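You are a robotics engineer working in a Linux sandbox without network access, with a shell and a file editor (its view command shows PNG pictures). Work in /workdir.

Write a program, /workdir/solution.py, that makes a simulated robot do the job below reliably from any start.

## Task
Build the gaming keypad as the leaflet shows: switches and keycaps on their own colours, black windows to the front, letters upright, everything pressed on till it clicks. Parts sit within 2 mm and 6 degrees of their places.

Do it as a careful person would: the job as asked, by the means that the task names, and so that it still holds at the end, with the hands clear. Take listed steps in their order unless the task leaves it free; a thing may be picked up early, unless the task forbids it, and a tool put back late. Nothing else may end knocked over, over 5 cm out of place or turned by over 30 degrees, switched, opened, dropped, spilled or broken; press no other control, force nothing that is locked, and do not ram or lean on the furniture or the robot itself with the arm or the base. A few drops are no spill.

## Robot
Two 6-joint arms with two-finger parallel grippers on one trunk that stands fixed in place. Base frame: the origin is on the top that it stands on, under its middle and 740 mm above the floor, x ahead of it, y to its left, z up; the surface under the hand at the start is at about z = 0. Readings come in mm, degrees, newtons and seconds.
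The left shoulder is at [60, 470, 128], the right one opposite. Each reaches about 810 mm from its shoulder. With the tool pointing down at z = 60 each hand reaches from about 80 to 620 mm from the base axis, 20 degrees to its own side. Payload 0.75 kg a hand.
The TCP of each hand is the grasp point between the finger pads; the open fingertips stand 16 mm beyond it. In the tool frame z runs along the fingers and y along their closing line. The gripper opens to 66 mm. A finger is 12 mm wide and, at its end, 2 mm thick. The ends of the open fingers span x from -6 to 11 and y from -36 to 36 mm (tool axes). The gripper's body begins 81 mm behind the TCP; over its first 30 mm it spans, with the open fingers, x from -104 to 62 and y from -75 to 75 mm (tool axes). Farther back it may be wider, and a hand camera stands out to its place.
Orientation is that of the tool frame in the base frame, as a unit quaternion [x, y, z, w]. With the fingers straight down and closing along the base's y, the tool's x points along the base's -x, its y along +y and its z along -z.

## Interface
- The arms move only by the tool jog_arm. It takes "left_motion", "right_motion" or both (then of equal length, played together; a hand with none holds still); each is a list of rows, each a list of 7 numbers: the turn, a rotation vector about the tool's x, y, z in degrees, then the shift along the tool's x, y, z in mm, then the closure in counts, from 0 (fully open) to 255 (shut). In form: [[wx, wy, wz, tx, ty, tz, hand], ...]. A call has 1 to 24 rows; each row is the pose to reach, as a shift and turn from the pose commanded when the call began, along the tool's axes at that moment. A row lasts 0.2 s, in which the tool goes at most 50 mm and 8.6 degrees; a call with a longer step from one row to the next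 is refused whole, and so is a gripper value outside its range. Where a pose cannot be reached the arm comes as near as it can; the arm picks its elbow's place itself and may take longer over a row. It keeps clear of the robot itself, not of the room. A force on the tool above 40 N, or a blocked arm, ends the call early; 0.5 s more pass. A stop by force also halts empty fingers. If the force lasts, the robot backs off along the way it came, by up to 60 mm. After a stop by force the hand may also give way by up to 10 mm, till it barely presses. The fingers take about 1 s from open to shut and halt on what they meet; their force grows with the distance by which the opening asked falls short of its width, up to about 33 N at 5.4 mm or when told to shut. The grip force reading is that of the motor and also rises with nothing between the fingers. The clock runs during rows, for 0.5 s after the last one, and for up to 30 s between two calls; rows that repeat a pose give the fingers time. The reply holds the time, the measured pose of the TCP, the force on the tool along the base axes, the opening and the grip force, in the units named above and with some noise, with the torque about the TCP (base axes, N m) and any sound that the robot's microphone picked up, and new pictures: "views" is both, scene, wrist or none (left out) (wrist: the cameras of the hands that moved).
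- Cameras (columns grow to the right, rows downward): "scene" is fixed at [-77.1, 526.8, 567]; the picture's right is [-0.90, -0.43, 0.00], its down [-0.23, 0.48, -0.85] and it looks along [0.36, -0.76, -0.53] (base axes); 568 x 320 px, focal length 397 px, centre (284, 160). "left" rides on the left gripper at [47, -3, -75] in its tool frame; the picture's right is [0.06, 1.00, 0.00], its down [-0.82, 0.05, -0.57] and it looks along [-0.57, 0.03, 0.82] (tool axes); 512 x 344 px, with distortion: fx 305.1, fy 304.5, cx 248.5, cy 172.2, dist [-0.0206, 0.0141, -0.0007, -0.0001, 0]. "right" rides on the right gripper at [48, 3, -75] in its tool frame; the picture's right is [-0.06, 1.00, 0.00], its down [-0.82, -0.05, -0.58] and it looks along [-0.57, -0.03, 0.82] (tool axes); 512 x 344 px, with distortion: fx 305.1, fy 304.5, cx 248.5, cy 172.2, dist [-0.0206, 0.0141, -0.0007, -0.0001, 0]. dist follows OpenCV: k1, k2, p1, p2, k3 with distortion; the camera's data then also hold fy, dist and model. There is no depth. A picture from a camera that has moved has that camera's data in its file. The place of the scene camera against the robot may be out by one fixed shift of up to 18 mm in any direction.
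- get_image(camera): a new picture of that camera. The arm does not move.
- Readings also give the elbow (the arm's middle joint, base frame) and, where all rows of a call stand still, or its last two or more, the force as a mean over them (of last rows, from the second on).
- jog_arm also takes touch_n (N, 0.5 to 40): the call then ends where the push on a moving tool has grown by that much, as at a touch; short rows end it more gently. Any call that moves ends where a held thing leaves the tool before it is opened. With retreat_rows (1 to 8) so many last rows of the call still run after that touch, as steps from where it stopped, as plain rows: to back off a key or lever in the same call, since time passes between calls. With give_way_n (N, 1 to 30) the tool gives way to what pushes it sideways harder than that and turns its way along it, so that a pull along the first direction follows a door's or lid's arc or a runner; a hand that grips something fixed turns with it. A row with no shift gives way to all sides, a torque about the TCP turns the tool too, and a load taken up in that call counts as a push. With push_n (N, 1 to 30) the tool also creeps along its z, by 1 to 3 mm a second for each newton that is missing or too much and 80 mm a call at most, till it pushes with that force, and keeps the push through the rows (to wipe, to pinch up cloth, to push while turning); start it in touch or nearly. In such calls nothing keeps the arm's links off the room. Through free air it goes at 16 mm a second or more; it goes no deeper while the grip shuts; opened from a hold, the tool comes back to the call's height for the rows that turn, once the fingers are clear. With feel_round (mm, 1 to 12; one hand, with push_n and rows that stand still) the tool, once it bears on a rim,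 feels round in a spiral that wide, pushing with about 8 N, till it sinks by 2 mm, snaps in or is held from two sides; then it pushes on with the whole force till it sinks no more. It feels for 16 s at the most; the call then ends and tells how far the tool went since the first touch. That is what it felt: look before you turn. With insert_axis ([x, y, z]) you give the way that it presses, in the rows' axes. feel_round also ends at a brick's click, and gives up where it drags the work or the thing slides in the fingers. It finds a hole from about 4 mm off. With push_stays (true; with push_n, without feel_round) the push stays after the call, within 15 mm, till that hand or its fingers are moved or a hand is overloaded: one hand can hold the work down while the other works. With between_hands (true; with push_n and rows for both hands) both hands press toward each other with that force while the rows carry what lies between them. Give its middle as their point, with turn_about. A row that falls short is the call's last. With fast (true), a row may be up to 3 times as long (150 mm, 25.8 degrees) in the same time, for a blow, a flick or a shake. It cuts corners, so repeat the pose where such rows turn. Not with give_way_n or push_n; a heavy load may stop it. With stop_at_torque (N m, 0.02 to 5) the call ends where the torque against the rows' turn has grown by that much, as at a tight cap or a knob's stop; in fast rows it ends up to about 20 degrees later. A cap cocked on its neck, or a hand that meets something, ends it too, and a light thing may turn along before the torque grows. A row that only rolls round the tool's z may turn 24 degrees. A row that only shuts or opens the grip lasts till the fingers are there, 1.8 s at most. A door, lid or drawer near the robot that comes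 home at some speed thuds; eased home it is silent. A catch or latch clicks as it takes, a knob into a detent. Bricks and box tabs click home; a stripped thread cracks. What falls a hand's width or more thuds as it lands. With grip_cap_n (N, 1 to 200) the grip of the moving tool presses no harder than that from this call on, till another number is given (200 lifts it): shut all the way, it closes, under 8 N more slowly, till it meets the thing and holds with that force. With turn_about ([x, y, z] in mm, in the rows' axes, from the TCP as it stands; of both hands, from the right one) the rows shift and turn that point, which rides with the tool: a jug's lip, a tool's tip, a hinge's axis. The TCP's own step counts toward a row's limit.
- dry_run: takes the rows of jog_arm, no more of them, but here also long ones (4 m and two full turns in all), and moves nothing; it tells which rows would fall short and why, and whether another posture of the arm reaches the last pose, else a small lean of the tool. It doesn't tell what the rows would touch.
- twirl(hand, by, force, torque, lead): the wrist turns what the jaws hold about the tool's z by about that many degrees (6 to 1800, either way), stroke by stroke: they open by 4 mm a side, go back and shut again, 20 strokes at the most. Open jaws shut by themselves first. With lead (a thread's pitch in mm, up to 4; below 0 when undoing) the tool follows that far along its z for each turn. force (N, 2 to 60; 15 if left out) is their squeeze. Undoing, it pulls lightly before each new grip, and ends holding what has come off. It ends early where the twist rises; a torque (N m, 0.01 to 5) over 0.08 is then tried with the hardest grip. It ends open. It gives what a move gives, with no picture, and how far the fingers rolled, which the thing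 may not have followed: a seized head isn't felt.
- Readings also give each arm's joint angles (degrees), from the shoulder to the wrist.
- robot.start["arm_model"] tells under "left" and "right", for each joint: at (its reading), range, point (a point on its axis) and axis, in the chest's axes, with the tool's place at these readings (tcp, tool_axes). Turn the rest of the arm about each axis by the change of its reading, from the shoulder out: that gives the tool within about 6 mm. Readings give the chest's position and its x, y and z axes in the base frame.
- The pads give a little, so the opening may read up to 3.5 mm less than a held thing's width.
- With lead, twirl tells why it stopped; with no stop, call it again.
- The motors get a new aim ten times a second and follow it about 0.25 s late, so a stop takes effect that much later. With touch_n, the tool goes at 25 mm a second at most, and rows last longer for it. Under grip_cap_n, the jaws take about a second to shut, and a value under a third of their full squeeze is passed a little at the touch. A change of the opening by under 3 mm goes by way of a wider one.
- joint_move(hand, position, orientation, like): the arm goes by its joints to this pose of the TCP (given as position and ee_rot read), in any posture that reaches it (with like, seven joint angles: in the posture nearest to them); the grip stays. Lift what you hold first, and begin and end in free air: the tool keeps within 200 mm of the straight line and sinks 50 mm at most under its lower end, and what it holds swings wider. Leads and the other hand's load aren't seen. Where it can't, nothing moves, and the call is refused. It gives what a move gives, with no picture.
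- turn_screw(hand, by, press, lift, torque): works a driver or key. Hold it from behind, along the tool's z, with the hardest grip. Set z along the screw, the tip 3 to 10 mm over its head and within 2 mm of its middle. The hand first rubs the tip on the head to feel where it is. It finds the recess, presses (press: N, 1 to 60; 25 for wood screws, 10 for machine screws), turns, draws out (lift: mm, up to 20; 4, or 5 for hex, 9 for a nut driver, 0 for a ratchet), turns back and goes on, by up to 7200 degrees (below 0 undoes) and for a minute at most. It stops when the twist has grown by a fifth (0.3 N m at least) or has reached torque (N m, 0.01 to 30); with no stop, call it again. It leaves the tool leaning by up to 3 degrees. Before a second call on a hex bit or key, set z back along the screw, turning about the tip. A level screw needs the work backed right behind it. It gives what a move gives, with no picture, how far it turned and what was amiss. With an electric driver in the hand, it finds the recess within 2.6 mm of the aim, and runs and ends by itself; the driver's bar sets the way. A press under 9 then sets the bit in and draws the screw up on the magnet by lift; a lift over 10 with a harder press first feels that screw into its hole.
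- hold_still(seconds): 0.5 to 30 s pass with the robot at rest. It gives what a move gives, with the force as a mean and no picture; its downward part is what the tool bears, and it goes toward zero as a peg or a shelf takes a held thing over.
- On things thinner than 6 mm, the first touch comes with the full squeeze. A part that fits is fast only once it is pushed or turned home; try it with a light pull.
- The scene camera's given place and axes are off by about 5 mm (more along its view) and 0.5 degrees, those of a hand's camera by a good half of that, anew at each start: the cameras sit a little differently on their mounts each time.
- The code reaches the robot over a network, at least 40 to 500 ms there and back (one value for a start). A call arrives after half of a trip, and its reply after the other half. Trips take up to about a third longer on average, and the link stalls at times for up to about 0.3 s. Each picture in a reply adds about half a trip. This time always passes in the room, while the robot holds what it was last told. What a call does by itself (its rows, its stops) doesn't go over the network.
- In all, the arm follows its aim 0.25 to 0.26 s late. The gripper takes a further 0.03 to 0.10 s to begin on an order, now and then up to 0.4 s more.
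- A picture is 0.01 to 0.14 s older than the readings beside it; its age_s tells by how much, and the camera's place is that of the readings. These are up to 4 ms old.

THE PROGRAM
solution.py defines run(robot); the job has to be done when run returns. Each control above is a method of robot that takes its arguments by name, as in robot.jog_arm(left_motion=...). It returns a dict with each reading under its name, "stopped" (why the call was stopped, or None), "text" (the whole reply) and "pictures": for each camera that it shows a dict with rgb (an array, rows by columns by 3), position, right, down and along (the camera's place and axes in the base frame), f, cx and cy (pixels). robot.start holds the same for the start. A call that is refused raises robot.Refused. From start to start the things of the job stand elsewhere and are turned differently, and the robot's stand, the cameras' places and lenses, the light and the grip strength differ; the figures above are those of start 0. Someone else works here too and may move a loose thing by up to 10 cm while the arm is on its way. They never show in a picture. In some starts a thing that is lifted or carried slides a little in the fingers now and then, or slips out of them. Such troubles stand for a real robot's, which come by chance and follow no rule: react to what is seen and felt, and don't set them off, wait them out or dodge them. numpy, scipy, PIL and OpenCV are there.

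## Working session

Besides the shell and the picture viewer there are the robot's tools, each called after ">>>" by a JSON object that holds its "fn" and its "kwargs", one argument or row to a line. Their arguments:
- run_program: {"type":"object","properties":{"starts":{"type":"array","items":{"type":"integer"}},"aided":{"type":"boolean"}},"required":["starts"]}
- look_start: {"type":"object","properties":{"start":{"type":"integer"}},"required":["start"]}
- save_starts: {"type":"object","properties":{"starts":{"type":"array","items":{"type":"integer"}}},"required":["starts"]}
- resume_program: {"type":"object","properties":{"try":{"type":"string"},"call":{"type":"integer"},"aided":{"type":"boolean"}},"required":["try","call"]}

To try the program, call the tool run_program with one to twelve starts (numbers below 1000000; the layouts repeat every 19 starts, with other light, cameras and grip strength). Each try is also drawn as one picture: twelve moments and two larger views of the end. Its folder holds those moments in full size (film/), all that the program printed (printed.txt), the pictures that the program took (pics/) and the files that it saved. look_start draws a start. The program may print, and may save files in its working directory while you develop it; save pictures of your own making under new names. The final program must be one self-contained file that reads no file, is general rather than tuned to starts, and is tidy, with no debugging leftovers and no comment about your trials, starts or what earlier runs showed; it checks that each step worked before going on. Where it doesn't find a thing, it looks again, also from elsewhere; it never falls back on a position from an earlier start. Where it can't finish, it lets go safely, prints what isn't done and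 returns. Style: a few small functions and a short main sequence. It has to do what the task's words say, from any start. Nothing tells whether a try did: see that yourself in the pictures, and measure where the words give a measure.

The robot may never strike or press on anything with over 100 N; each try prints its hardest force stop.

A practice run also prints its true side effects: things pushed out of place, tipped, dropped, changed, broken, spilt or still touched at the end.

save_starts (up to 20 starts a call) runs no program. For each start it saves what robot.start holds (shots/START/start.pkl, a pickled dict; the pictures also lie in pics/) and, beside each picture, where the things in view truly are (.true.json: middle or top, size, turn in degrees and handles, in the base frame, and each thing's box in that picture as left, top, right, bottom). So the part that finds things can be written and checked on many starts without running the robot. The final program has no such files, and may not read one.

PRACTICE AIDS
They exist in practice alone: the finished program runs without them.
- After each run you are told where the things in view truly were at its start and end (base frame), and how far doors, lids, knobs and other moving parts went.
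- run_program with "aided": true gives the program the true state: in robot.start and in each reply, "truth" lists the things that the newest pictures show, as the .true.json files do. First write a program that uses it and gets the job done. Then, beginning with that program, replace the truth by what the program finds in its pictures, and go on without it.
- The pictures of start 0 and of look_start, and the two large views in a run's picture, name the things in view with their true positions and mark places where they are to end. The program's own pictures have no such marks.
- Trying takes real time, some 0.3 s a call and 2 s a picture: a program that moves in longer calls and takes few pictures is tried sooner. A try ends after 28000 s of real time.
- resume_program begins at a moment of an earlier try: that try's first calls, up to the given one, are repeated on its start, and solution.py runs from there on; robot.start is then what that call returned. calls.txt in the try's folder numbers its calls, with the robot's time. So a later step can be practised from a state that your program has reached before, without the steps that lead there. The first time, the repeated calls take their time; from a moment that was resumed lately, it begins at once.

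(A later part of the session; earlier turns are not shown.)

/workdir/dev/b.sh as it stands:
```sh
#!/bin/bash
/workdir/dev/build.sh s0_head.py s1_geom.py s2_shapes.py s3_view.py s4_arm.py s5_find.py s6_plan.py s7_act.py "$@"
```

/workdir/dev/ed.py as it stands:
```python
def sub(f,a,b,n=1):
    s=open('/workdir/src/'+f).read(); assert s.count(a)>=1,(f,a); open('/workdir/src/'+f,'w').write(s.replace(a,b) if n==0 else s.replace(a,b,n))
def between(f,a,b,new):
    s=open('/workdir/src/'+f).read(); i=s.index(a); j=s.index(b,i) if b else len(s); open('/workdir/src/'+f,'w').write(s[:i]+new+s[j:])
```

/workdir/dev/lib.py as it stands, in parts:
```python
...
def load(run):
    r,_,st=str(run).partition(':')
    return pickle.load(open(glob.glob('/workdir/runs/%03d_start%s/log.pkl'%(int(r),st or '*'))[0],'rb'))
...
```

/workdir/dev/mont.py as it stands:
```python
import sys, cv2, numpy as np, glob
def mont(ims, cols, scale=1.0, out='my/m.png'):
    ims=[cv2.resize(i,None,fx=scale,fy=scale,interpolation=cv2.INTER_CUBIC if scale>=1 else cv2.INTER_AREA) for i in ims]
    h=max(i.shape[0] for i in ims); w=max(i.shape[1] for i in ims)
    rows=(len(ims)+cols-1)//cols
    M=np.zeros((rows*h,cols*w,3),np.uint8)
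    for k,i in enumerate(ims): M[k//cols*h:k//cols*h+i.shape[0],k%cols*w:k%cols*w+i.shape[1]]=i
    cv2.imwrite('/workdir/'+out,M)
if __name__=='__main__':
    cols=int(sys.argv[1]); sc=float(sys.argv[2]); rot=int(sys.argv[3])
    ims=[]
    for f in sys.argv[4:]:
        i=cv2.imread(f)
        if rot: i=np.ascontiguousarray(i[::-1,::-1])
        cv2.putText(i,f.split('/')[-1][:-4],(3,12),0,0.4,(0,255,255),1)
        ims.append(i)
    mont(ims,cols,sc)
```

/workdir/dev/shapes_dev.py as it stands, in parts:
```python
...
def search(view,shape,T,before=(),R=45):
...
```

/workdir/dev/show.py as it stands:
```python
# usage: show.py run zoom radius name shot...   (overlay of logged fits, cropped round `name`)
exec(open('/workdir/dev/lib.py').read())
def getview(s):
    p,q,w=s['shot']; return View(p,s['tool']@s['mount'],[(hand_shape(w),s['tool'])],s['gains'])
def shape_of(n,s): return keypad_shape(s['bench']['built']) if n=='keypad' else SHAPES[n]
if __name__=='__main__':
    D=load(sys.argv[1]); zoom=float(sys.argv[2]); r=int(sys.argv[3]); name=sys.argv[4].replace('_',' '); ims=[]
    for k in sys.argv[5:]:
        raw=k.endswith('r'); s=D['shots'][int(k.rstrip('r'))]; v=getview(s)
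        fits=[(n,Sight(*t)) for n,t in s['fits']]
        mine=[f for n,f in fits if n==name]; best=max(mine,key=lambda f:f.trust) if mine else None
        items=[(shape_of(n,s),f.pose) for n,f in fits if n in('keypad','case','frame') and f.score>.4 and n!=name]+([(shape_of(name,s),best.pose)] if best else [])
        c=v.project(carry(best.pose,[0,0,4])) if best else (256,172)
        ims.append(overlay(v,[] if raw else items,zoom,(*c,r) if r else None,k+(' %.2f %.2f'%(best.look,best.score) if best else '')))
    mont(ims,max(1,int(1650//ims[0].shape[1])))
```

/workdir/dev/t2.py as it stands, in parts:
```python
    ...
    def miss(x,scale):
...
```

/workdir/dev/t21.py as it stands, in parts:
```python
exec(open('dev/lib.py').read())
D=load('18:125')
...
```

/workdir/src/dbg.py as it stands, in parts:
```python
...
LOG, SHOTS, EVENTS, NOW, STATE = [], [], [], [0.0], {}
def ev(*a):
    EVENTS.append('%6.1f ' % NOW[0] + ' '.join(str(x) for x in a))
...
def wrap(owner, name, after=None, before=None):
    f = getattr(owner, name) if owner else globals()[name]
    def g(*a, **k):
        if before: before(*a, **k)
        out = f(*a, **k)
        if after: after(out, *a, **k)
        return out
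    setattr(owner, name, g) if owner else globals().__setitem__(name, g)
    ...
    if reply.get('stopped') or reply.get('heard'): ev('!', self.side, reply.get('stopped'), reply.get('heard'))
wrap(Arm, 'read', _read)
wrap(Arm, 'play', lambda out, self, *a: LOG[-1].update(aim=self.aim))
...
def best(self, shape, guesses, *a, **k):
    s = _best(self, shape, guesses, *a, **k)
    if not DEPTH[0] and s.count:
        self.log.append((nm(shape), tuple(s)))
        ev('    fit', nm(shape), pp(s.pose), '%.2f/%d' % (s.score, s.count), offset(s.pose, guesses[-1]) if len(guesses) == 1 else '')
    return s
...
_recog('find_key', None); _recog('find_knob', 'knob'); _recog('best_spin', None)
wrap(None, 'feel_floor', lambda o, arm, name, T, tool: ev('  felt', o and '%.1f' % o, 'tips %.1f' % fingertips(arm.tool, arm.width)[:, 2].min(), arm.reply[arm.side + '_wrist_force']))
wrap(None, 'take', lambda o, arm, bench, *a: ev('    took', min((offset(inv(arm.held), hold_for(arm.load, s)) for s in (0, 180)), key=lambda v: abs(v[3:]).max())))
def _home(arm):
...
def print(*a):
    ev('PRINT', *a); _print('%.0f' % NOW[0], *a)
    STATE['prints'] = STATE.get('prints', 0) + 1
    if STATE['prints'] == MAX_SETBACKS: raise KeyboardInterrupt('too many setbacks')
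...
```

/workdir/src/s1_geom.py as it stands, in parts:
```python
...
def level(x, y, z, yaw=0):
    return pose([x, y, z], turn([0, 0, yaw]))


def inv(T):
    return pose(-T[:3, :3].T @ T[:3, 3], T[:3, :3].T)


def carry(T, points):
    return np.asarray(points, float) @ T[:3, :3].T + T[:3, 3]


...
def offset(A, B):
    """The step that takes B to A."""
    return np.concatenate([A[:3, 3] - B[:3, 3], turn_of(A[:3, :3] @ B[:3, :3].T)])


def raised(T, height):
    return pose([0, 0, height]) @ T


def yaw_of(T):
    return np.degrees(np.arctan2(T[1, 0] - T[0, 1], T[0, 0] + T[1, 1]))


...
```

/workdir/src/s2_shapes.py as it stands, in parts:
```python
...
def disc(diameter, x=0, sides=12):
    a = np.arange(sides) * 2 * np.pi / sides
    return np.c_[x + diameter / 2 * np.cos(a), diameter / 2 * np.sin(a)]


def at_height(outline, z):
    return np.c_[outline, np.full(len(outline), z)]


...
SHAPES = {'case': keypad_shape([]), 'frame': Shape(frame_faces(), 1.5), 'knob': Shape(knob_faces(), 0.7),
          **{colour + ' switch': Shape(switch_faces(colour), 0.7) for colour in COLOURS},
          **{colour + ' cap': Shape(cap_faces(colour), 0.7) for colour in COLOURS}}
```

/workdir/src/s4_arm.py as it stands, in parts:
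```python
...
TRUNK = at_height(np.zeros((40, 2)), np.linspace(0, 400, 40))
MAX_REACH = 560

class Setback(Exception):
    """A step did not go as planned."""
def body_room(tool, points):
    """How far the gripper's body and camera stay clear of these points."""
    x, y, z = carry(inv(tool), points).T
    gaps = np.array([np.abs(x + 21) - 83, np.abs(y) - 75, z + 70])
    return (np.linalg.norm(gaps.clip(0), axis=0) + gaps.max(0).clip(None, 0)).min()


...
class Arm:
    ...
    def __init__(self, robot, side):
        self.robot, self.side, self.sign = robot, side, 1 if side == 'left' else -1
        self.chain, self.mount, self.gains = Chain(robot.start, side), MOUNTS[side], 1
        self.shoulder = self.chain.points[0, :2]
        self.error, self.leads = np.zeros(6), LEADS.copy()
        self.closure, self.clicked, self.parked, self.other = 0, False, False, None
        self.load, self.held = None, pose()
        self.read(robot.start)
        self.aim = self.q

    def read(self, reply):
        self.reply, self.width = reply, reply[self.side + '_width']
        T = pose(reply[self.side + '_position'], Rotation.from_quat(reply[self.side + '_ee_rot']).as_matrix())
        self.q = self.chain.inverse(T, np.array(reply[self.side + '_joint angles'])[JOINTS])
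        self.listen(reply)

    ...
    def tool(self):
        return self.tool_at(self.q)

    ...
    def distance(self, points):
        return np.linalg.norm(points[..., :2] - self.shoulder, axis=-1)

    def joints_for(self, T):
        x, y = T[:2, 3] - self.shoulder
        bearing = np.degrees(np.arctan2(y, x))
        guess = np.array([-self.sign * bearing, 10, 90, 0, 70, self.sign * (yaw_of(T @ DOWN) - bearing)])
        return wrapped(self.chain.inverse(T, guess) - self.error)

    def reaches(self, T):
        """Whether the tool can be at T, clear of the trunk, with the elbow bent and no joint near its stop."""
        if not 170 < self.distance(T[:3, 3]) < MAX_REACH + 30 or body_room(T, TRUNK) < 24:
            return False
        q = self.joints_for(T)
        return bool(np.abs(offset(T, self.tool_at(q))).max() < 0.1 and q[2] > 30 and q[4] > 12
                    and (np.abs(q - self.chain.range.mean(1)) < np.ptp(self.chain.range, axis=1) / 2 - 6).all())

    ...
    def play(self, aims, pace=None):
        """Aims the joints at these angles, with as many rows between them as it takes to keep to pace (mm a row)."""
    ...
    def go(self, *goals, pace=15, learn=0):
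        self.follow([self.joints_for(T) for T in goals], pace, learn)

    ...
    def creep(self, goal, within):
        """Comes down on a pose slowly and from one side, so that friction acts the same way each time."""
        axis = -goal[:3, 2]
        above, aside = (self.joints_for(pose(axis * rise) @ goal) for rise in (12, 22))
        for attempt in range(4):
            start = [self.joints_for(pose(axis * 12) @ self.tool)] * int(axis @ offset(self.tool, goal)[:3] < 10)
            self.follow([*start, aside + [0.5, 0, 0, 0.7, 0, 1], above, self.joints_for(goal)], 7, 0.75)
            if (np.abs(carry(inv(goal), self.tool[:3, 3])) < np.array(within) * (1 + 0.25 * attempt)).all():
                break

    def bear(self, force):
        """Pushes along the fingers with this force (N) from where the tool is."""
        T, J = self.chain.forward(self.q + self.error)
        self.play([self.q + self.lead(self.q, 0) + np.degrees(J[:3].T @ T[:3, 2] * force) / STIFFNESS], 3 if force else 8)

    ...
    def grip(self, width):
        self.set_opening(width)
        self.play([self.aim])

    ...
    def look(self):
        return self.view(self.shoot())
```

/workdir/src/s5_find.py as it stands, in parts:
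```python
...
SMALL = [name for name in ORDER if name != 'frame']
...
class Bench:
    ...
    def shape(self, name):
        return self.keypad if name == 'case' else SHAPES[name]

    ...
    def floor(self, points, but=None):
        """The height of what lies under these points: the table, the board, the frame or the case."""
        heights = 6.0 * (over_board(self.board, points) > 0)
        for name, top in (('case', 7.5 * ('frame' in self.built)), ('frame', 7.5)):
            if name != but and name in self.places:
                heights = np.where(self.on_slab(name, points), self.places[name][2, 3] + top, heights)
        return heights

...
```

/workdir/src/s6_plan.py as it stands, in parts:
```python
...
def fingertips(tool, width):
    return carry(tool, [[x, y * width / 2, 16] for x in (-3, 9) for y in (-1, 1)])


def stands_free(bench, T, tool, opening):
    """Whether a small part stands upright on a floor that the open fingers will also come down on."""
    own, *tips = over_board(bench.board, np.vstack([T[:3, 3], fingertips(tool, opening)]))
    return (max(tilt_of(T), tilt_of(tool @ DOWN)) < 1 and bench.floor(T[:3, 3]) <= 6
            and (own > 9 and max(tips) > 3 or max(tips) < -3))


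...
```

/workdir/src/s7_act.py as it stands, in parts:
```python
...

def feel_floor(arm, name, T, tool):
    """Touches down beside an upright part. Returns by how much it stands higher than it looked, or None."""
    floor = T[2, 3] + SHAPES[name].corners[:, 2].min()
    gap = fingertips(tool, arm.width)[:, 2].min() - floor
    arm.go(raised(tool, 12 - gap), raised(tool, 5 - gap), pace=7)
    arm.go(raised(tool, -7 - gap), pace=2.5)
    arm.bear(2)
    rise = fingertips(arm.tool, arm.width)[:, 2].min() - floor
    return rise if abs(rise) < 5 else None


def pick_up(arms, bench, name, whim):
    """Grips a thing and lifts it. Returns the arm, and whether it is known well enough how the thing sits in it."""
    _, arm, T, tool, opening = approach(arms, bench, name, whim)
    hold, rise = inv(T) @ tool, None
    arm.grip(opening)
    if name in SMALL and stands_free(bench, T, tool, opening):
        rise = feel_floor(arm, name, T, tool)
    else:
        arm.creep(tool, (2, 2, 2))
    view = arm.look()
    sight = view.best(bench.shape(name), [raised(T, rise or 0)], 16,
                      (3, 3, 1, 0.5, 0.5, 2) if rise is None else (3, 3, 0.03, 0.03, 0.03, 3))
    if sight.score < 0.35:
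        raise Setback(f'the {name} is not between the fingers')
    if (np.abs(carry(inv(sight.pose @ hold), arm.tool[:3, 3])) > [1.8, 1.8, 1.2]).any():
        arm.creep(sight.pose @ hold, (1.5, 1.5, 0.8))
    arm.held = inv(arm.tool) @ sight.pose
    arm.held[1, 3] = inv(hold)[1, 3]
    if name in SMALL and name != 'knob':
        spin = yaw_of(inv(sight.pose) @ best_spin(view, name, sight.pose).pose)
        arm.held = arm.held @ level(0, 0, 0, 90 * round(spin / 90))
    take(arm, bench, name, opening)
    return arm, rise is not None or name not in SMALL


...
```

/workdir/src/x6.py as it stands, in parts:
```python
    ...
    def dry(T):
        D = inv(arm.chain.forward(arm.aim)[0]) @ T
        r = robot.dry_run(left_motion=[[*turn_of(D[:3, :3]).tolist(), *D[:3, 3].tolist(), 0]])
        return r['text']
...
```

```bash
cd /workdir; cat > dev/t22.py <<'E'
exec(open('dev/lib.py').read())
import re
O=pickle.load(open('runs/019_start125/dry.pkl','rb'))
print({re.sub(r'[-\d.]+','#',o[7])[:110] for o in O})
for b in (-90,-40):
  for d in (180,210,240,270):
    print(b,d,' | '.join(' '.join((('ok ' if 'short' not in o[7] else ('B' if 'body' in o[7] else 'x')+'%2.0f'%min(99,float(re.search(r'short by ([\d.]+)',o[7]).group(1))))+('+' if o[5] else '-')) for o in O if o[:3]==(b,d,y)) for y in (0,90,180,270)))
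for o in O:
    if o[0]==-90 and o[2]==180 and o[3] in(-25,0,25): print(o[1:4],o[6].round(),carry(o[4],[[47,0,-75],[-104,0,-96]]).round().tolist(),'short' in o[7])
E
python3 dev/t22.py
```

```text
{"left hand would fall short: row # (row #: the arm would meet the robot's body; short by # mm and # degrees; an", "left hand would fall short: row # (row #: the arm can't take that pose from this posture; short by # mm and # ", 'every row is in reach', 'left hand would fall short: row # (row #: joint # at its end (# is at the shoulder); short by # mm and # degre', "left hand would fall short: row # (row #: the arm would meet the robot's body; short by # mm and # degrees; no"}
-90 180 B30- B 9+ ok + ok - | B 4+ ok + ok + ok + | x68- x59- x34- B41- | x99+ x99+ x99+ x99+
-90 210 B19- ok + ok + ok - | ok + ok + ok + ok + | x62- x53- x30- B22- | x99+ x99+ x99+ x99+
-90 240 x 3- ok + ok + ok - | ok + ok + ok + ok + | x58- x50- x39- B10- | x99+ x99+ x99+ x99+
-90 270 x 3- ok + ok + ok - | ok + ok + ok + ok + | x58- x57- x38- ok - | x99+ x99+ x99+ x99+
-40 180 B72- ok + ok + ok + | ok - ok + ok + B40+ | x21- x15- ok - x99- | x99+ x99+ x99+ x99+
-40 210 B28- ok + ok + ok + | ok - ok + ok + ok + | x20- x15- x 9- B50- | x99+ x99+ x99+ x99+
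-40 240 x 7- ok + ok + ok + | ok - ok + ok + ok + | x20- x16- x10- B 7- | x99+ x99+ x99+ x99+
-40 270 x13- ok + ok + ok + | ok - ok + ok + ok + | x21- x17- x10- ok - | x99+ x99+ x99+ x99+
(180, 180, -25) [ 90.   2. 138.  -0.  65. 180.] [[60.0, 216.0, 64.0], [60.0, 344.0, 147.0]] True
(180, 180, 0) [ 90. -16. 153.  -0.  44. 180.] [[60.0, 243.0, 91.0], [60.0, 394.0, 112.0]] True
(180, 180, 25) [  90.  -33.  169.   -0.   19. -180.] [[60.0, 279.0, 104.0], [60.0, 425.0, 59.0]] True
(210, 180, -25) [ 90.   6. 131.  -0.  67. 180.] [[60.0, 186.0, 64.0], [60.0, 314.0, 147.0]] True
(210, 180, 0) [ 90. -10. 147.  -0.  43. 180.] [[60.0, 213.0, 91.0], [60.0, 364.0, 112.0]] True
(210, 180, 25) [  90.  -24.  164.   -0.   15. -180.] [[60.0, 249.0, 104.0], [60.0, 395.0, 59.0]] True
(240, 180, -25) [ 90.  11. 125.  -0.  69. 180.] [[60.0, 156.0, 64.0], [60.0, 284.0, 147.0]] True
(240, 180, 0) [ 90.  -5. 141.  -0.  44. 180.] [[60.0, 183.0, 91.0], [60.0, 334.0, 112.0]] True
(240, 180, 25) [  90.  -17.  159.   -0.   13. -180.] [[60.0, 219.0, 104.0], [60.0, 365.0, 59.0]] True
(270, 180, -25) [ 90.  15. 118.  -0.  72. 180.] [[60.0, 126.0, 64.0], [60.0, 254.0, 147.0]] True
(270, 180, 0) [ 90.  -0. 135.  -0.  45. 180.] [[60.0, 153.0, 91.0], [60.0, 304.0, 112.0]] True
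(270, 180, 25) [  90.  -11.  153.   -0.   13. -180.] [[60.0, 189.0, 104.0], [60.0, 335.0, 59.0]] False
```

```bash
cd /workdir; python3 - <<'E'
exec(open('dev/ed.py').read())
sub('s4_arm.py',"MAX_REACH = 560","PLINTH = np.vstack([at_height(disc(196, sides=60), z) for z in (20, 41, 62)])\nMAX_REACH = 560")
sub('s4_arm.py',"        self.error, self.leads =","        self.body, self.barred = np.vstack([TRUNK, PLINTH + [*self.shoulder, 0]]), []\n        self.error, self.leads =")
sub('s4_arm.py','''clear of the trunk, with the elbow bent and no joint near its stop."""
        if not 170 < self.distance(T[:3, 3]) < MAX_REACH + 30 or body_room(T, TRUNK) < 24:
''','''clear of the robot, with the elbow bent and no joint near its stop."""
        if (not 170 < self.distance(T[:3, 3]) < MAX_REACH + 30 or body_room(T, self.body) < 24
                or any(np.abs(offset(T, other)).max() < 12 for other in self.barred)):
''')
sub('s4_arm.py','''            if (np.abs(carry(inv(goal), self.tool[:3, 3])) < np.array(within) * (1 + 0.25 * attempt)).all():
                break
''','''            miss = np.abs(carry(inv(goal), self.tool[:3, 3]))
            if miss.max() > 5 and 'out of reach' in self.reply['text']:
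                self.barred.append(goal)
                raise Setback(f'the {self.side} arm cannot get there')
            if (miss < np.array(within) * (1 + 0.25 * attempt)).all():
                break

    def touch_down(self, most):
        """Goes on down in small steps till the tool is lightly borne. Returns whether it is."""
        free = self.reply[self.side + '_wrist_force'][2]
        for _ in range(most // 2):
            self.play([self.aim + self.joints_for(raised(self.tool, -2)) - self.q] * 2)
            if self.reply[self.side + '_wrist_force'][2] > free + 4.5:
                return True
        return False
''')
between('s7_act.py','def feel_floor','def pick_up','''def feel_floor(arm, tool, floor):
    """Touches down with the open fingertips. Returns the height of the floor as this arm has it, or None."""
    low = raised(tool, floor - fingertips(tool, arm.width)[:, 2].min())
    arm.go(raised(low, 14), raised(low, 4), pace=7)
    touched = arm.touch_down(16)
    arm.bear(2)
    felt = fingertips(arm.tool, arm.width)[:, 2].min()
    return felt if touched and abs(felt - floor) < 4.5 else None


''')
between('s7_act.py',"    hold, rise = inv(T) @ tool, None","    if sight.score < 0.35:\n        raise Setback(f'the {name} is not between",'''    hold, felt = inv(T) @ tool, None
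    arm.grip(opening)
    if name in SMALL and stands_free(bench, T, tool, opening):
        felt = feel_floor(arm, tool, bench.floor(T[:3, 3]))
    else:
        arm.creep(tool, (2, 2, 2))
    if felt is not None:
        T = level(*T[:2, 3], felt - SHAPES[name].corners[:, 2].min(), yaw_of(T))
    view = arm.look()
    sight = view.best(bench.shape(name), [T], 20, (3, 3, 1, 0.5, 0.5, 2) if felt is None else (3, 3, 0.03, 0.03, 0.03, 3))
''')
sub('s7_act.py',"return arm, rise is not None or","return arm, felt is not None or")
sub('dbg.py',"lambda o, arm, name, T, tool: ev('  felt', o and '%.1f' % o,","lambda o, arm, tool, floor: ev('  felt', o is not None, 'floor', floor, 'calls', len(LOG) - STATE['n'],")
sub('dbg.py',"arm.reply[arm.side + '_wrist_force']))\nwrap(None, 'take'","LOG[-2]['r'][arm.side + '_wrist_force']), lambda *a: STATE.update(n=len(LOG)))\nwrap(None, 'take'")
sub('dbg.py',"wrap(Arm, 'read', _read)","    if 'out of reach' in reply.get('text', ''): ev('!', reply['text'][reply['text'].index('out of reach'):][:150].split('\\n')[0])\nwrap(Arm, 'read', _read)")
E
dev/b.sh dbg.py; cat dev/p1.py | head -40; OMP_NUM_THREADS=1 timeout 550 python3 dev/p1.py 2>&1 | tail -22 | cut -c1-200
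```

```text
built
# planner on the true layouts
exec(open('dev/lib.py').read())
class Rb: pass
REST = {'case': 16.5, 'frame': 7, 'knob': 0, 'switch': 5, 'cap': 0}
def layout(s):
    th={}
    for f in glob.glob(f'shots/{s}/pics/*.true.json'):
        for t in json.load(open(f))['things']: th[short(t['name'])]=t
    f=th['frame']; b=th.get('small beige work board')
    B=Bench(level(*b['centre'][:2],0,b['yaw']) if b else level(*f['centre'][:2],0,f['yaw'])@pose([0,-44,0]))
    for n,t in th.items():
        k=n.split()[-1]
        if k in REST: B.put(n,level(*t['centre'][:2],max(t['foot_top_z'][0],0)+REST[k]-7*(k=='frame'),t['yaw']))
    if s==10: B.put('knob',level(368,-64,9.8,87)@pose(R=turn([90,0,0]))@pose([0,0,-7.3]))
    rb=Rb(); rb.start=pickle.load(open(f'shots/{s}/start.pkl','rb')); arms=[Arm(rb,k) for k in ('left','right')]
    return arms,B
def pp(T): return '[%.0f %.0f %.0f y%.0f t%.0f]' % (*T[:3, 3], yaw_of(T), tilt_of(T))
for s in map(int,sys.argv[1:]):
    arms,B=layout(s); out=[]; t0=time.time()
    for name in ORDER:
        for k in range(5):
            if name not in B.places: out.append('?'); B.add(name); break
            n=name if well_placed(arms,B) else 'case'
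            g=choose_grasp(arms,B,n,0); a=g.arm; a.q=a.joints_for(g.tool); a.load=n; a.held=inv(g.tool)@g.part; a.width=kind_of(n).width; B.forget(n)
            if can_seat(a,B,n,inv(a.held)):
                T=B.places['case']@seat_of(n)@inv(a.held); a.q=a.joints_for(T); B.add(n); out.append('%s%.0f'%(a.side[0],g.cost)); break
            T=choose_shelf(arms,B,a); a.q=a.joints_for(T); P=T@a.held; out.append(f'({n} {a.side[0]}{g.cost:.0f} {pp(P)})')
            B.put(n,level(*P[:2,3],P[2,3],yaw_of(P)) if tilt_of(P)<40 else P)
    print(s,' '.join(out),'%.0fs'%(time.time()-t0))
```

```bash
cd /workdir; export OMP_NUM_THREADS=1; (python3 dev/p1.py 0 1 2 3 4 5 6 7 8 9 > my/a.txt 2>&1 &) ; python3 dev/p1.py 10 11 12 13 14 15 16 17 18 > my/b.txt 2>&1; sleep 15; cat my/a.txt my/b.txt | sed 's/ [lr]-\?[0-9]\{1,2\}\b//g' | cut -c1-260
```

```text
0 (case [220 -40 22 y-91 t0]) 7s
1 (case [120 -10 16 y-90 t0]) 5s
2 ? ? (case [120 -10 16 y-90 t0]) 6s
3 (case [120 0 16 y-89 t0]) 6s
4 (case [120 -10 16 y-92 t0]) 7s
5 (case [120 0 16 y-90 t0]) 7s
6 (case [120 20 16 y-89 t0]) 6s
7 (case [120 0 16 y-89 t0]) ? 6s
8 (case [120 0 16 y-90 t0]) 7s
9 (case [120 0 16 y-94 t0]) 7s
10 (case [120 -10 16 y-92 t0]) (blue switch l117 [290 180 10 y-92 t0]) (knob r492 [310 -75 13 y-92 t43]) 6s
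11 (case [150 80 22 y90 t0]) ? 4s
12 (case [215 0 22 y-89 t0]) 7s
13 ? (case [115 10 16 y-90 t0]) 8s
14 (case [115 -10 16 y-90 t0]) 8s
15 (case [110 -10 16 y-90 t0]) 7s
16 (case [120 0 16 y-91 t0]) 7s
17 (case [110 -40 16 y-95 t0]) 6s
18 5s
```

>>> {"fn": "run_program", "kwargs": {
  "starts": [114,116,124,125]
}}

```text
start 114: the program ran to its end; ended at 912 s after 445 calls; force stops 0; side effects: none; picture: runs/020_start114/film.png
truly, at the start (base frame, mm): keypad case middle [188.0, -46.0, 20.0], turned -70.0 degrees; red key switch middle [228.0, 162.0, 14.0], turned -91.0 degrees; yellow key switch middle [265.0, 152.0, 14.0], turned -85.0 degrees; green key switch middle [227.0, 72.0, 14.0], turned -91.0 degrees; blue key switch middle [274.0, 93.0, 14.0], turned -91.0 degrees; white key switch middle [227.0, 117.0, 14.0], turned -91.0 degrees; red keycap middle [257.0, -176.0, 11.0], turned -136.0 degrees; yellow keycap middle [224.0, -148.0, 11.0], turned -91.0 degrees; green keycap middle [270.0, -216.0, 11.0], turned -91.0 degrees; blue keycap middle [208.0, -240.0, 11.0], turned 57.0 degrees; white keycap middle [223.0, -193.0, 11.0], turned -91.0 degrees; keypad top frame middle [324.0, -39.0, 17.0], turned -91.0 degrees; volume knob middle [110.0, -32.0, 8.0], turned 43.0 degrees; red t-shirt middle [463.0, 313.0, 44.0]; blue power lead middle [371.0, -576.0, 3.0]; keypad leaflet middle [513.0, -55.0, 133.0], turned -95.0 degrees
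truly, at the end (base frame, mm): keypad case middle [224.0, -34.0, 23.0], turned -92.0 degrees; green key switch middle [224.0, -22.0, 25.0], turned -93.0 degrees; blue key switch middle [223.0, -41.0, 25.0], turned -93.0 degrees; white key switch middle [223.0, -60.0, 25.0], turned -92.0 degrees; red keycap middle [225.0, 16.0, 34.0], turned -91.0 degrees; yellow keycap middle [225.0, -3.0, 34.0], turned -93.0 degrees; green keycap middle [224.0, -22.0, 34.0], turned -91.0 degrees; blue keycap middle [223.0, -41.0, 34.0], turned -93.0 degrees; white keycap middle [223.0, -60.0, 34.0], turned -92.0 degrees; keypad top frame middle [224.0, -34.0, 26.0], turned -92.0 degrees; volume knob middle [222.0, -84.0, 38.0], turned 175.0 degrees; red t-shirt middle [463.0, 313.0, 44.0]; small beige work board middle [280.0, -39.0, 7.0], turned -91.0 degrees; keypad leaflet middle [513.0, -55.0, 133.0], turned -95.0 degrees
912 the keypad is built
t 912 cpu 113 shots 100 calls 347

start 116: the program ran to its end; ended at 928 s after 465 calls; force stops 0; side effects: none; picture: runs/020_start116/film.png
truly, at the start (base frame, mm): keypad case middle [91.0, 217.0, 17.0], turned -45.0 degrees; yellow key switch middle [272.0, 277.0, 14.0], turned -90.0 degrees; green key switch middle [241.0, 215.0, 14.0], turned 9.0 degrees; blue key switch middle [272.0, 232.0, 14.0], turned -90.0 degrees; white key switch middle [225.0, 255.0, 14.0], turned -90.0 degrees; red keycap middle [285.0, -42.0, 11.0], turned 16.0 degrees; yellow keycap middle [225.0, -10.0, 11.0], turned -90.0 degrees; green keycap middle [291.0, -92.0, 11.0], turned -148.0 degrees; blue keycap middle [225.0, -100.0, 11.0], turned -90.0 degrees; white keycap middle [225.0, -55.0, 11.0], turned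 -90.0 degrees; keypad top frame middle [324.0, 100.0, 17.0], turned -90.0 degrees; volume knob middle [366.0, -35.0, 11.0], turned -120.0 degrees; keypad leaflet middle [493.0, 102.0, 133.0], turned -92.0 degrees; red t-shirt middle [463.0, 463.0, 44.0]; small beige work board middle [280.0, 100.0, 7.0], turned -90.0 degrees
truly, at the end (base frame, mm): keypad case middle [120.0, -5.0, 17.0], turned -91.0 degrees; red keycap middle [121.0, 45.0, 28.0], turned -90.0 degrees; yellow keycap middle [121.0, 26.0, 28.0], turned -90.0 degrees; green keycap middle [121.0, 7.0, 28.0], turned -91.0 degrees; blue keycap middle [120.0, -12.0, 28.0], turned -90.0 degrees; white keycap middle [120.0, -31.0, 28.0], turned -90.0 degrees; keypad top frame middle [120.0, -5.0, 20.0], turned -91.0 degrees; volume knob middle [120.0, -55.0, 32.0], turned 116.0 degrees; blue power lead middle [371.0, -426.0, 3.0]; red t-shirt middle [463.0, 463.0, 44.0]; small beige work board middle [280.0, 100.0, 7.0], turned -90.0 degrees; yellow power lead middle [409.0, -502.0, 3.0]; keypad leaflet middle [493.0, 102.0, 133.0], turned -92.0 degrees
280 blue switch: stopped in row 7 (left hand): the held thing left the tool; the commanded pose is now the measured one
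367 white switch: stopped in row 10 (left hand): the held thing left the tool; the commanded pose is now the measured one
928 the keypad is built
t 928 cpu 175 shots 109 calls 358

start 124: the program ran to its end; ended at 1248 s after 538 calls; force stops 0; side effects: none; picture: runs/020_start124/film.png
truly, at the start (base frame, mm): keypad case middle [97.0, 131.0, 17.0], turned -12.0 degrees; red key switch middle [232.0, 260.0, 14.0], turned -92.0 degrees; yellow key switch middle [278.0, 236.0, 14.0], turned -92.0 degrees; green key switch middle [229.0, 170.0, 14.0], turned -92.0 degrees; blue key switch middle [281.0, 181.0, 14.0], turned 125.0 degrees; white key switch middle [238.0, 210.0, 14.0], turned -175.0 degrees; red keycap middle [269.0, -73.0, 11.0], turned -92.0 degrees; yellow keycap middle [223.0, -50.0, 11.0], turned -92.0 degrees; green keycap middle [267.0, -118.0, 11.0], turned -92.0 degrees; blue keycap middle [210.0, -128.0, 11.0], turned 101.0 degrees; white keycap middle [221.0, -95.0, 11.0], turned -92.0 degrees; keypad top frame middle [325.0, 57.0, 17.0], turned -92.0 degrees; volume knob middle [368.0, -64.0, 10.0], turned 87.0 degrees; keypad leaflet middle [520.0, 47.0, 133.0], turned -88.0 degrees; small beige work board middle [281.0, 59.0, 7.0], turned -92.0 degrees; red t-shirt middle [463.0, 413.0, 44.0]
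truly, at the end (base frame, mm): keypad case middle [117.0, -3.0, 17.0], turned -92.0 degrees; red keycap middle [118.0, 47.0, 28.0], turned -92.0 degrees; yellow keycap middle [118.0, 28.0, 28.0], turned -92.0 degrees; green keycap middle [117.0, 9.0, 28.0], turned -92.0 degrees; blue keycap middle [117.0, -10.0, 28.0], turned -93.0 degrees; white keycap middle [116.0, -29.0, 28.0], turned -92.0 degrees; keypad top frame middle [117.0, -3.0, 20.0], turned -91.0 degrees; volume knob middle [115.0, -53.0, 32.0], turned 93.0 degrees; blue plug middle [229.0, -456.0, 6.0], turned 90.0 degrees; blue plug middle [229.0, -496.0, 6.0], turned 90.0 degrees; yellow plug middle [229.0, -532.0, 6.0], turned 90.0 degrees; blue power lead middle [371.0, -476.0, 3.0]; red t-shirt middle [463.0, 413.0, 44.0]; yellow plug middle [229.0, -572.0, 6.0], turned 90.0 degrees; small beige work board middle [281.0, 59.0, 7.0], turned -92.0 degrees; yellow power lead middle [409.0, -552.0, 3.0]
1248 the keypad is built
t 1248 cpu 137 shots 119 calls 421

start 125: the program ran to its end; ended at 508 s after 298 calls; force stops 0; side effects: none; picture: runs/020_start125/film.png
truly, at the start (base frame, mm): keypad case middle [65.0, 211.0, 17.0], turned 86.0 degrees; red key switch middle [154.0, 295.0, 14.0], turned -90.0 degrees; yellow key switch middle [201.0, 272.0, 14.0], turned -90.0 degrees; green key switch middle [141.0, 186.0, 14.0], turned -48.0 degrees; blue key switch middle [201.0, 227.0, 14.0], turned -90.0 degrees; white key switch middle [154.0, 250.0, 14.0], turned -90.0 degrees; red keycap middle [200.0, -37.0, 11.0], turned -90.0 degrees; yellow keycap middle [153.0, -15.0, 11.0], turned -90.0 degrees; green keycap middle [200.0, -82.0, 11.0], turned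 -90.0 degrees; white keycap middle [153.0, -60.0, 11.0], turned -90.0 degrees; keypad top frame middle [253.0, 94.0, 17.0], turned -90.0 degrees; volume knob middle [51.0, -138.0, 8.0], turned 141.0 degrees; keypad leaflet middle [446.0, 77.0, 133.0], turned -78.0 degrees; small beige work board middle [209.0, 95.0, 7.0], turned -90.0 degrees; red t-shirt middle [413.0, 463.0, 44.0]
truly, at the end (base frame, mm): keypad case middle [101.0, 5.0, 22.0], turned -93.0 degrees; red key switch middle [151.0, 301.0, 14.0], turned -90.0 degrees; yellow key switch middle [202.0, 270.0, 14.0], turned -90.0 degrees; green key switch middle [156.0, 165.0, 13.0], turned 130.0 degrees; blue key switch middle [202.0, 225.0, 14.0], turned -90.0 degrees; white key switch middle [155.0, 195.0, 14.0], turned -90.0 degrees; red keycap middle [202.0, -43.0, 11.0], turned -78.0 degrees; green keycap middle [201.0, -84.0, 11.0], turned -90.0 degrees; blue keycap middle [154.0, -107.0, 11.0], turned -90.0 degrees; white keycap middle [152.0, -63.0, 11.0], turned -82.0 degrees; keypad top frame middle [254.0, 93.0, 17.0], turned -90.0 degrees; volume knob middle [51.0, -138.0, 8.0], turned 141.0 degrees; blue plug middle [179.0, -406.0, 6.0], turned 90.0 degrees; blue plug middle [179.0, -446.0, 6.0], turned 90.0 degrees; blue power lead middle [321.0, -426.0, 3.0]; yellow plug middle [179.0, -482.0, 6.0], turned 90.0 degrees
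508 not done: red switch, yellow switch, green switch, blue switch, white switch, red cap, yellow cap, green cap, blue cap, white cap, frame, knob
t 508 cpu 124 shots 56 calls 244
```

```bash
cd /workdir; grep 'shelf\|took\|board' runs/020_start125/events.txt | cut -c1-100 | head -14; grep -A14 -m1 shelf runs/020_start125/events.txt | cut -c1-110; cat > dev/presses.py <<'E'
import sys,re,glob
import numpy as np
def vec(b): return np.array(b[b.rindex('[')+1:b.rindex(']')].split(),float)
for r in sys.argv[1:]:
  for f in sorted(glob.glob('/workdir/runs/%03d_start%s/events.txt'%(int(r.split(':')[0]),(r.split(':')+['*'])[1]))):
    print(f.split('/')[3]); out=''; home=False; rel=None; n=0; side=''; t0=0; row=[]
    for l in open(f):
        t,b=float(l[:6]),l[7:].strip()
        if b.startswith('====='):
            if out: print(out,'%.0fs'%(t-t0))
            out=(b[6:].split()[0][:2]+b[6:].split()[-1][0]).ljust(4); t0=t
        if b.startswith('#'): side=b.split()[3][0]
        if b.startswith('felt'): out+=' %s%+.1f%s'%(side,float(b.split()[7])-float(b.split()[3]),'' if 'True' in b else '?')
        if b.startswith('shelf'): out+=' shelf'
        if b.startswith('PRINT'): out+=' <'+b.split(':')[-1][:22]+'>'
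        if b.startswith('took'): v=vec(b); out+=' h%.1f,%.1f'%(v[0],v[2]); h=v
        if b.startswith('held'):
            v=vec(b)
            if not home and np.abs(v-h)[[0,2]].max()>.7: out+=' slid%.1f,%.1f,%.0f'%tuple((v-h)[[0,2,4]])
            h=v
        if b=='home': home=True
        if b.startswith('rel'):
            rel=vec(b)
            if home: out+=' home(%.1f %.1f %.1f|%.0f %.0f %.0f)'%tuple(rel); home=False
            else: n+=1
        if b.startswith('!') and ('snap' in b or 'pop' in b): row.append(b.split(None,3)[3].upper())
        if b.startswith('bear') and b.count('[')==2:
            v=vec(b); force=float(b.split()[1])
            if force==2: out+=' [%dx %.1f,%.1f %s]'%(n,*rel[:2],' '.join(row)); row=[]; n=0
            elif force: row.append('%.1f'%v[2])
    print(out)
E
python3 dev/presses.py 20:114 20:116 20:124
```

```text
  37.4 board [213.1 94.6 0.0 y-89.9 t0.0] [array([-0.7,  0.2, -0.5,  0.9, -0.3,  1.7]), array([ 0.3,
  92.8     took [-25.2   0.1  -2.1  -1.2  25.5  -1.2]
  92.8 shelf case [100.0 0.0 16.0 y-89.9 t0.0]
 130.7     took [-2.2 -0.2  0.5  0.4  0.4 -0.5]
 130.7 shelf red switch [155.0 300.0 10.0 y-89.9 t0.0]
 159.6     took [-1.4 -0.   0.4  0.  -0.  -0.4]
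 159.6 shelf red switch [155.0 300.0 10.0 y-89.9 t0.0]
 186.3     took [ 0.3 -0.2  0.5  0.3 -0.1 -0.4]
 186.3 shelf red switch [155.0 300.0 10.0 y-89.9 t0.0]
 211.7     took [-1.3 -0.1 -0.5 -0.  -0.1 -0.1]
 211.7 shelf red switch [155.0 300.0 10.0 y-89.9 t0.0]
 237.6     took [-0.5 -0.   0.1  0.  -0.2  1.5]
 237.6 shelf red switch [155.0 300.0 10.0 y-89.9 t0.0]
 263.1     took [-0.  -0.1  0.6  0.  -0.2 -0.6]
  92.8 shelf case [100.0 0.0 16.0 y-89.9 t0.0]
 101.0 ! out of reach, approached as far as the arm can: row 7 (row 7: the arm would meet the robot's body; sh
 102.0 ! out of reach, approached as far as the arm can: row 2 (row 2: the arm would meet the robot's body; sh
 103.4   bear 0 [-1.1, 0.5, -7.4] 
 104.4   grip 58.5 58.8
 106.2 grasp red switch left [158.8 292.4 28.7 y-88.5 t0.0] cost 127 open 33
 110.1 #11 call 39 left [155.4 290.8 89.7 y-88.8 t1.0] w 65.8
 110.1     fit case [107.4 6.4 24.9 y-91.5 t6.3] 0.66/368 
 110.1     fit frame [259.0 92.1 13.4 y-89.7 t0.2] 0.64/346 
 110.1     find_key red switch [158.7 291.8 7.5 y-89.1 t3.6] trust 1.06 score 0.70
 110.1     find_key white switch [158.5 245.1 7.8 y-87.0 t9.3] trust 1.05 score 0.76
 110.1     find_key red switch [158.7 291.8 7.5 y-89.0 t3.5] trust 1.07 score 0.70
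 110.1     find_key yellow switch [207.1 269.2 8.7 y-88.7 t1.6] trust 1.11 score 0.75
 110.1 grasp red switch left [158.8 288.8 25.8 y-89.0 t0.0] cost 114 open 33
 113.8   grip 33.2 33.8
020_start114
res  h1.8,-2.3 shelf l+0.6 h-2.6,0.9 [2x -0.2,0.1 0.5 SNAP -0.4] home(0.3 -0.0 -0.7|-0 0 -2) 111s
yes  l+0.9 h-0.3,-0.1 [3x 0.2,-0.2 1.1 SNAP 0.2] home(-0.1 0.0 0.2|-0 -0 -1) 53s
grs  l+0.7 h-1.7,0.6 [4x 0.2,-0.2 1.2 SNAP -1.6] home(1.0 0.0 -1.4|-0 -0 -1) 80s
bls  l+1.0 h-1.0,0.3 [2x 0.5,-0.3 SNAP -0.5] home(0.5 -0.0 -0.3|-0 -0 -1) 46s
whs  l+0.5 h-1.8,0.3 [3x -0.3,-0.3 2.2 SNAP -0.9] home(0.6 -0.0 -0.7|-0 0 -0) 59s
rec  r+1.6 h0.8,0.1 [2x 0.2,0.5 1.0 0.4 SNAP -0.9] home(-0.3 0.0 -0.9|-0 -1 0) 52s
yec  r+0.3 h1.9,-0.2 [3x -0.1,-0.4 0.7 -1.1 SNAP -2.6] home(-1.7 -0.1 -2.5|-0 0 -1) 69s
grc  r+0.2 h2.2,0.4 [5x -0.0,0.2 2.1 0.8 -1.8] [2x -0.4,0.5 -1.0 -3.1 SNAP -4.8] home(-0.5 0.1 -1.0|0 1 -0) 124s
blc  h-0.8,0.7 shelf r+0.5 h-0.6,0.0 [3x 0.3,0.1 0.8 -1.0 SNAP -2.5] home(1.6 0.1 -2.4|-0 -1 -1) 81s
whc  r+0.5 h-0.5,-0.1 [3x 0.6,-0.0 2.2 2.1 SNAP 1.0] home(-0.2 0.1 0.6|0 -0 -0) 68s
frf  h1.3,-1.5 [2x 0.2,0.4 1.7 SNAP 0.7] home(0.1 -0.4 0.2|-1 -0 -0) 44s
knk  r+1.4 h0.4,-0.4 [4x 0.2,0.4 2.9 2.1 SNAP -0.5] home(-1.0 0.2 -0.3|0 0 0) <PRINT the keypad is bu>
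020_start116
res  h0.7,-0.3 shelf l-0.7 h0.2,0.8 [3x -0.4,0.4 1.7 SNAP -0.1] home(0.2 0.1 -0.5|0 0 -0) 115s
yes  l-1.1 h-0.4,0.1 [3x -0.1,-0.1 1.9 SNAP -0.5] home(0.4 0.2 -0.6|0 0 -1) 56s
grs  l-0.8 h0.1,0.9 [2x 0.3,-0.1 1.8 SNAP -0.3] home(0.5 -0.3 -0.4|0 0 -1) 46s
bls  l-1.0 h-0.0,0.1 < the held thing left t> l-0.2 h-2.7,0.3 [2x 0.2,0.0 0.9 SNAP -0.4] home(1.0 0.1 -1.5|0 -0 -0) 86s
whs  l-0.9 h-0.0,0.2 < the held thing left t> l-0.6 h-0.6,0.2 [2x -0.0,0.3 2.0 0.1 SNAP -1.1] home(0.6 0.0 -0.8|1 0 -0) 107s
rec  r+1.6 h0.4,0.3 [3x 0.1,-0.2 1.1 0.2 SNAP -0.8] home(-0.4 0.2 -0.9|0 -0 0) 58s
yec  r+3.1 h1.0,-0.3 [3x 0.2,-0.2 1.7 0.6 SNAP -0.5] home(-0.6 -0.2 -1.2|-0 -0 1) 46s
grc  r+1.5 h1.2,0.0 [2x 0.2,-0.1 1.3 -0.2 SNAP -1.4] home(-0.6 -0.1 -1.5|0 0 -0) 48s
blc  r+1.3 h0.1,0.7 [3x -0.1,-0.1 1.2 0.3 SNAP -1.2] home(-0.6 0.3 -1.3|0 0 1) 51s
whc  r+2.0 h1.9,-0.1 [2x -0.3,0.1 1.2 -0.1 SNAP -1.3] home(-0.6 0.2 -1.3|-0 -1 2) 56s
frf  h-0.2,-0.6 [3x 0.1,-0.3 2.0 1.0 SNAP -0.3] home(0.6 0.1 -0.1|1 -0 -0) 56s
knk  h-5.9,-2.4 shelf r+1.2 h0.9,0.0 [4x 0.6,-0.0 2.3 SNAP 1.2] home(0.1 -0.0 1.2|-0 -0 -0) <PRINT the keypad is bu>
020_start124
res  h-0.1,-0.2 shelf l+0.5 h-0.2,0.3 [2x -0.0,0.4 1.3 -0.5 SNAP -1.4] home(0.7 -0.1 -1.7|0 0 -0) 129s
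yes  l+1.0 h-0.6,-0.3 [4x 0.6,0.5 SNAP 0.4] home(-0.0 -0.1 -0.1|0 -0 -0) 85s
grs  l+1.0 h-0.7,0.3 [4x -0.5,-0.5 0.9 SNAP -0.0] home(0.2 -0.2 0.2|-0 -0 -0) 87s
bls  l+1.3 h2.5,0.0 shelf l+1.5 h-0.0,-0.2 [3x 0.4,-0.5 0.5 SNAP -0.2] home(0.5 -0.2 -0.5|-0 0 -1) 109s
whs  l+0.8 h-1.3,-0.2 [2x -0.3,0.4 2.7 SNAP 0.1] home(0.6 0.0 -0.6|-0 0 -0) 57s
rec  r+1.6 h2.0,0.2 [2x 0.1,0.3 1.7 -0.9 SNAP -1.7] home(-1.0 0.1 -1.8|0 -0 -0) 61s
yec  r+0.9 h0.7,-0.2 [3x 0.2,-0.3 1.7 0.3 SNAP -0.8] home(-0.6 -0.0 -0.8|0 -0 0) 60s
grc  r+1.3 h1.2,0.9 [4x 0.2,-0.5 1.0 0.6 SNAP -0.2] home(-0.0 -0.0 -0.2|-0 -0 0) 90s
blc  r+0.9 h1.5,-0.1 [2x 0.1,0.6 1.6 -0.2 SNAP -1.3] home(-0.3 -0.1 -1.1|0 -0 -0) 63s
whc  r+1.1 h-0.8,-0.3 [2x 0.4,0.0 1.4 0.7 SNAP -0.1] home(-0.2 0.2 -0.4|0 -0 1) 51s
frf  h-1.0,0.7 [4x 0.1,-0.4 2.4 0.8 SNAP -0.4] home(0.3 0.0 0.0|1 -0 1) 92s
knk  h-13.5,-4.6 shelf h-11.0,-21.6 shelf h12.9,-5.5 shelf h-2.8,-24.2 shelf h-8.6,-5.9 shelf r+1.4 h0.1,-0.7 [4x 0.2,-0.1 1.2 SNAP 0.5] home(-0.3 -0.1 0.6|0 0 0) <PRINT the keypad is bu>
```

```bash
cd /workdir; ls runs/020_start125/film; python3 dev/show.py 20:125 1.4 0 case 11r 0r; python3 - <<'E'
import cv2,glob,numpy as np
a=cv2.imread('/workdir/my/m.png'); b=cv2.imread(sorted(glob.glob('/workdir/runs/020_start125/film/*'))[3]); print(b.shape)
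b=cv2.resize(b,None,fx=a.shape[0]/b.shape[0],fy=a.shape[0]/b.shape[0]); cv2.imwrite('/workdir/my/m.png',np.hstack([a[:,:717],b]))
E
```

```text
00_0s.png
01_29s.png
02_77s.png
03_104s.png
04_124s.png
05_156s.png
06_186s.png
07_240s.png
08_282s.png
09_349s.png
10_410s.png
11_508s.png
(400, 640, 3)
```

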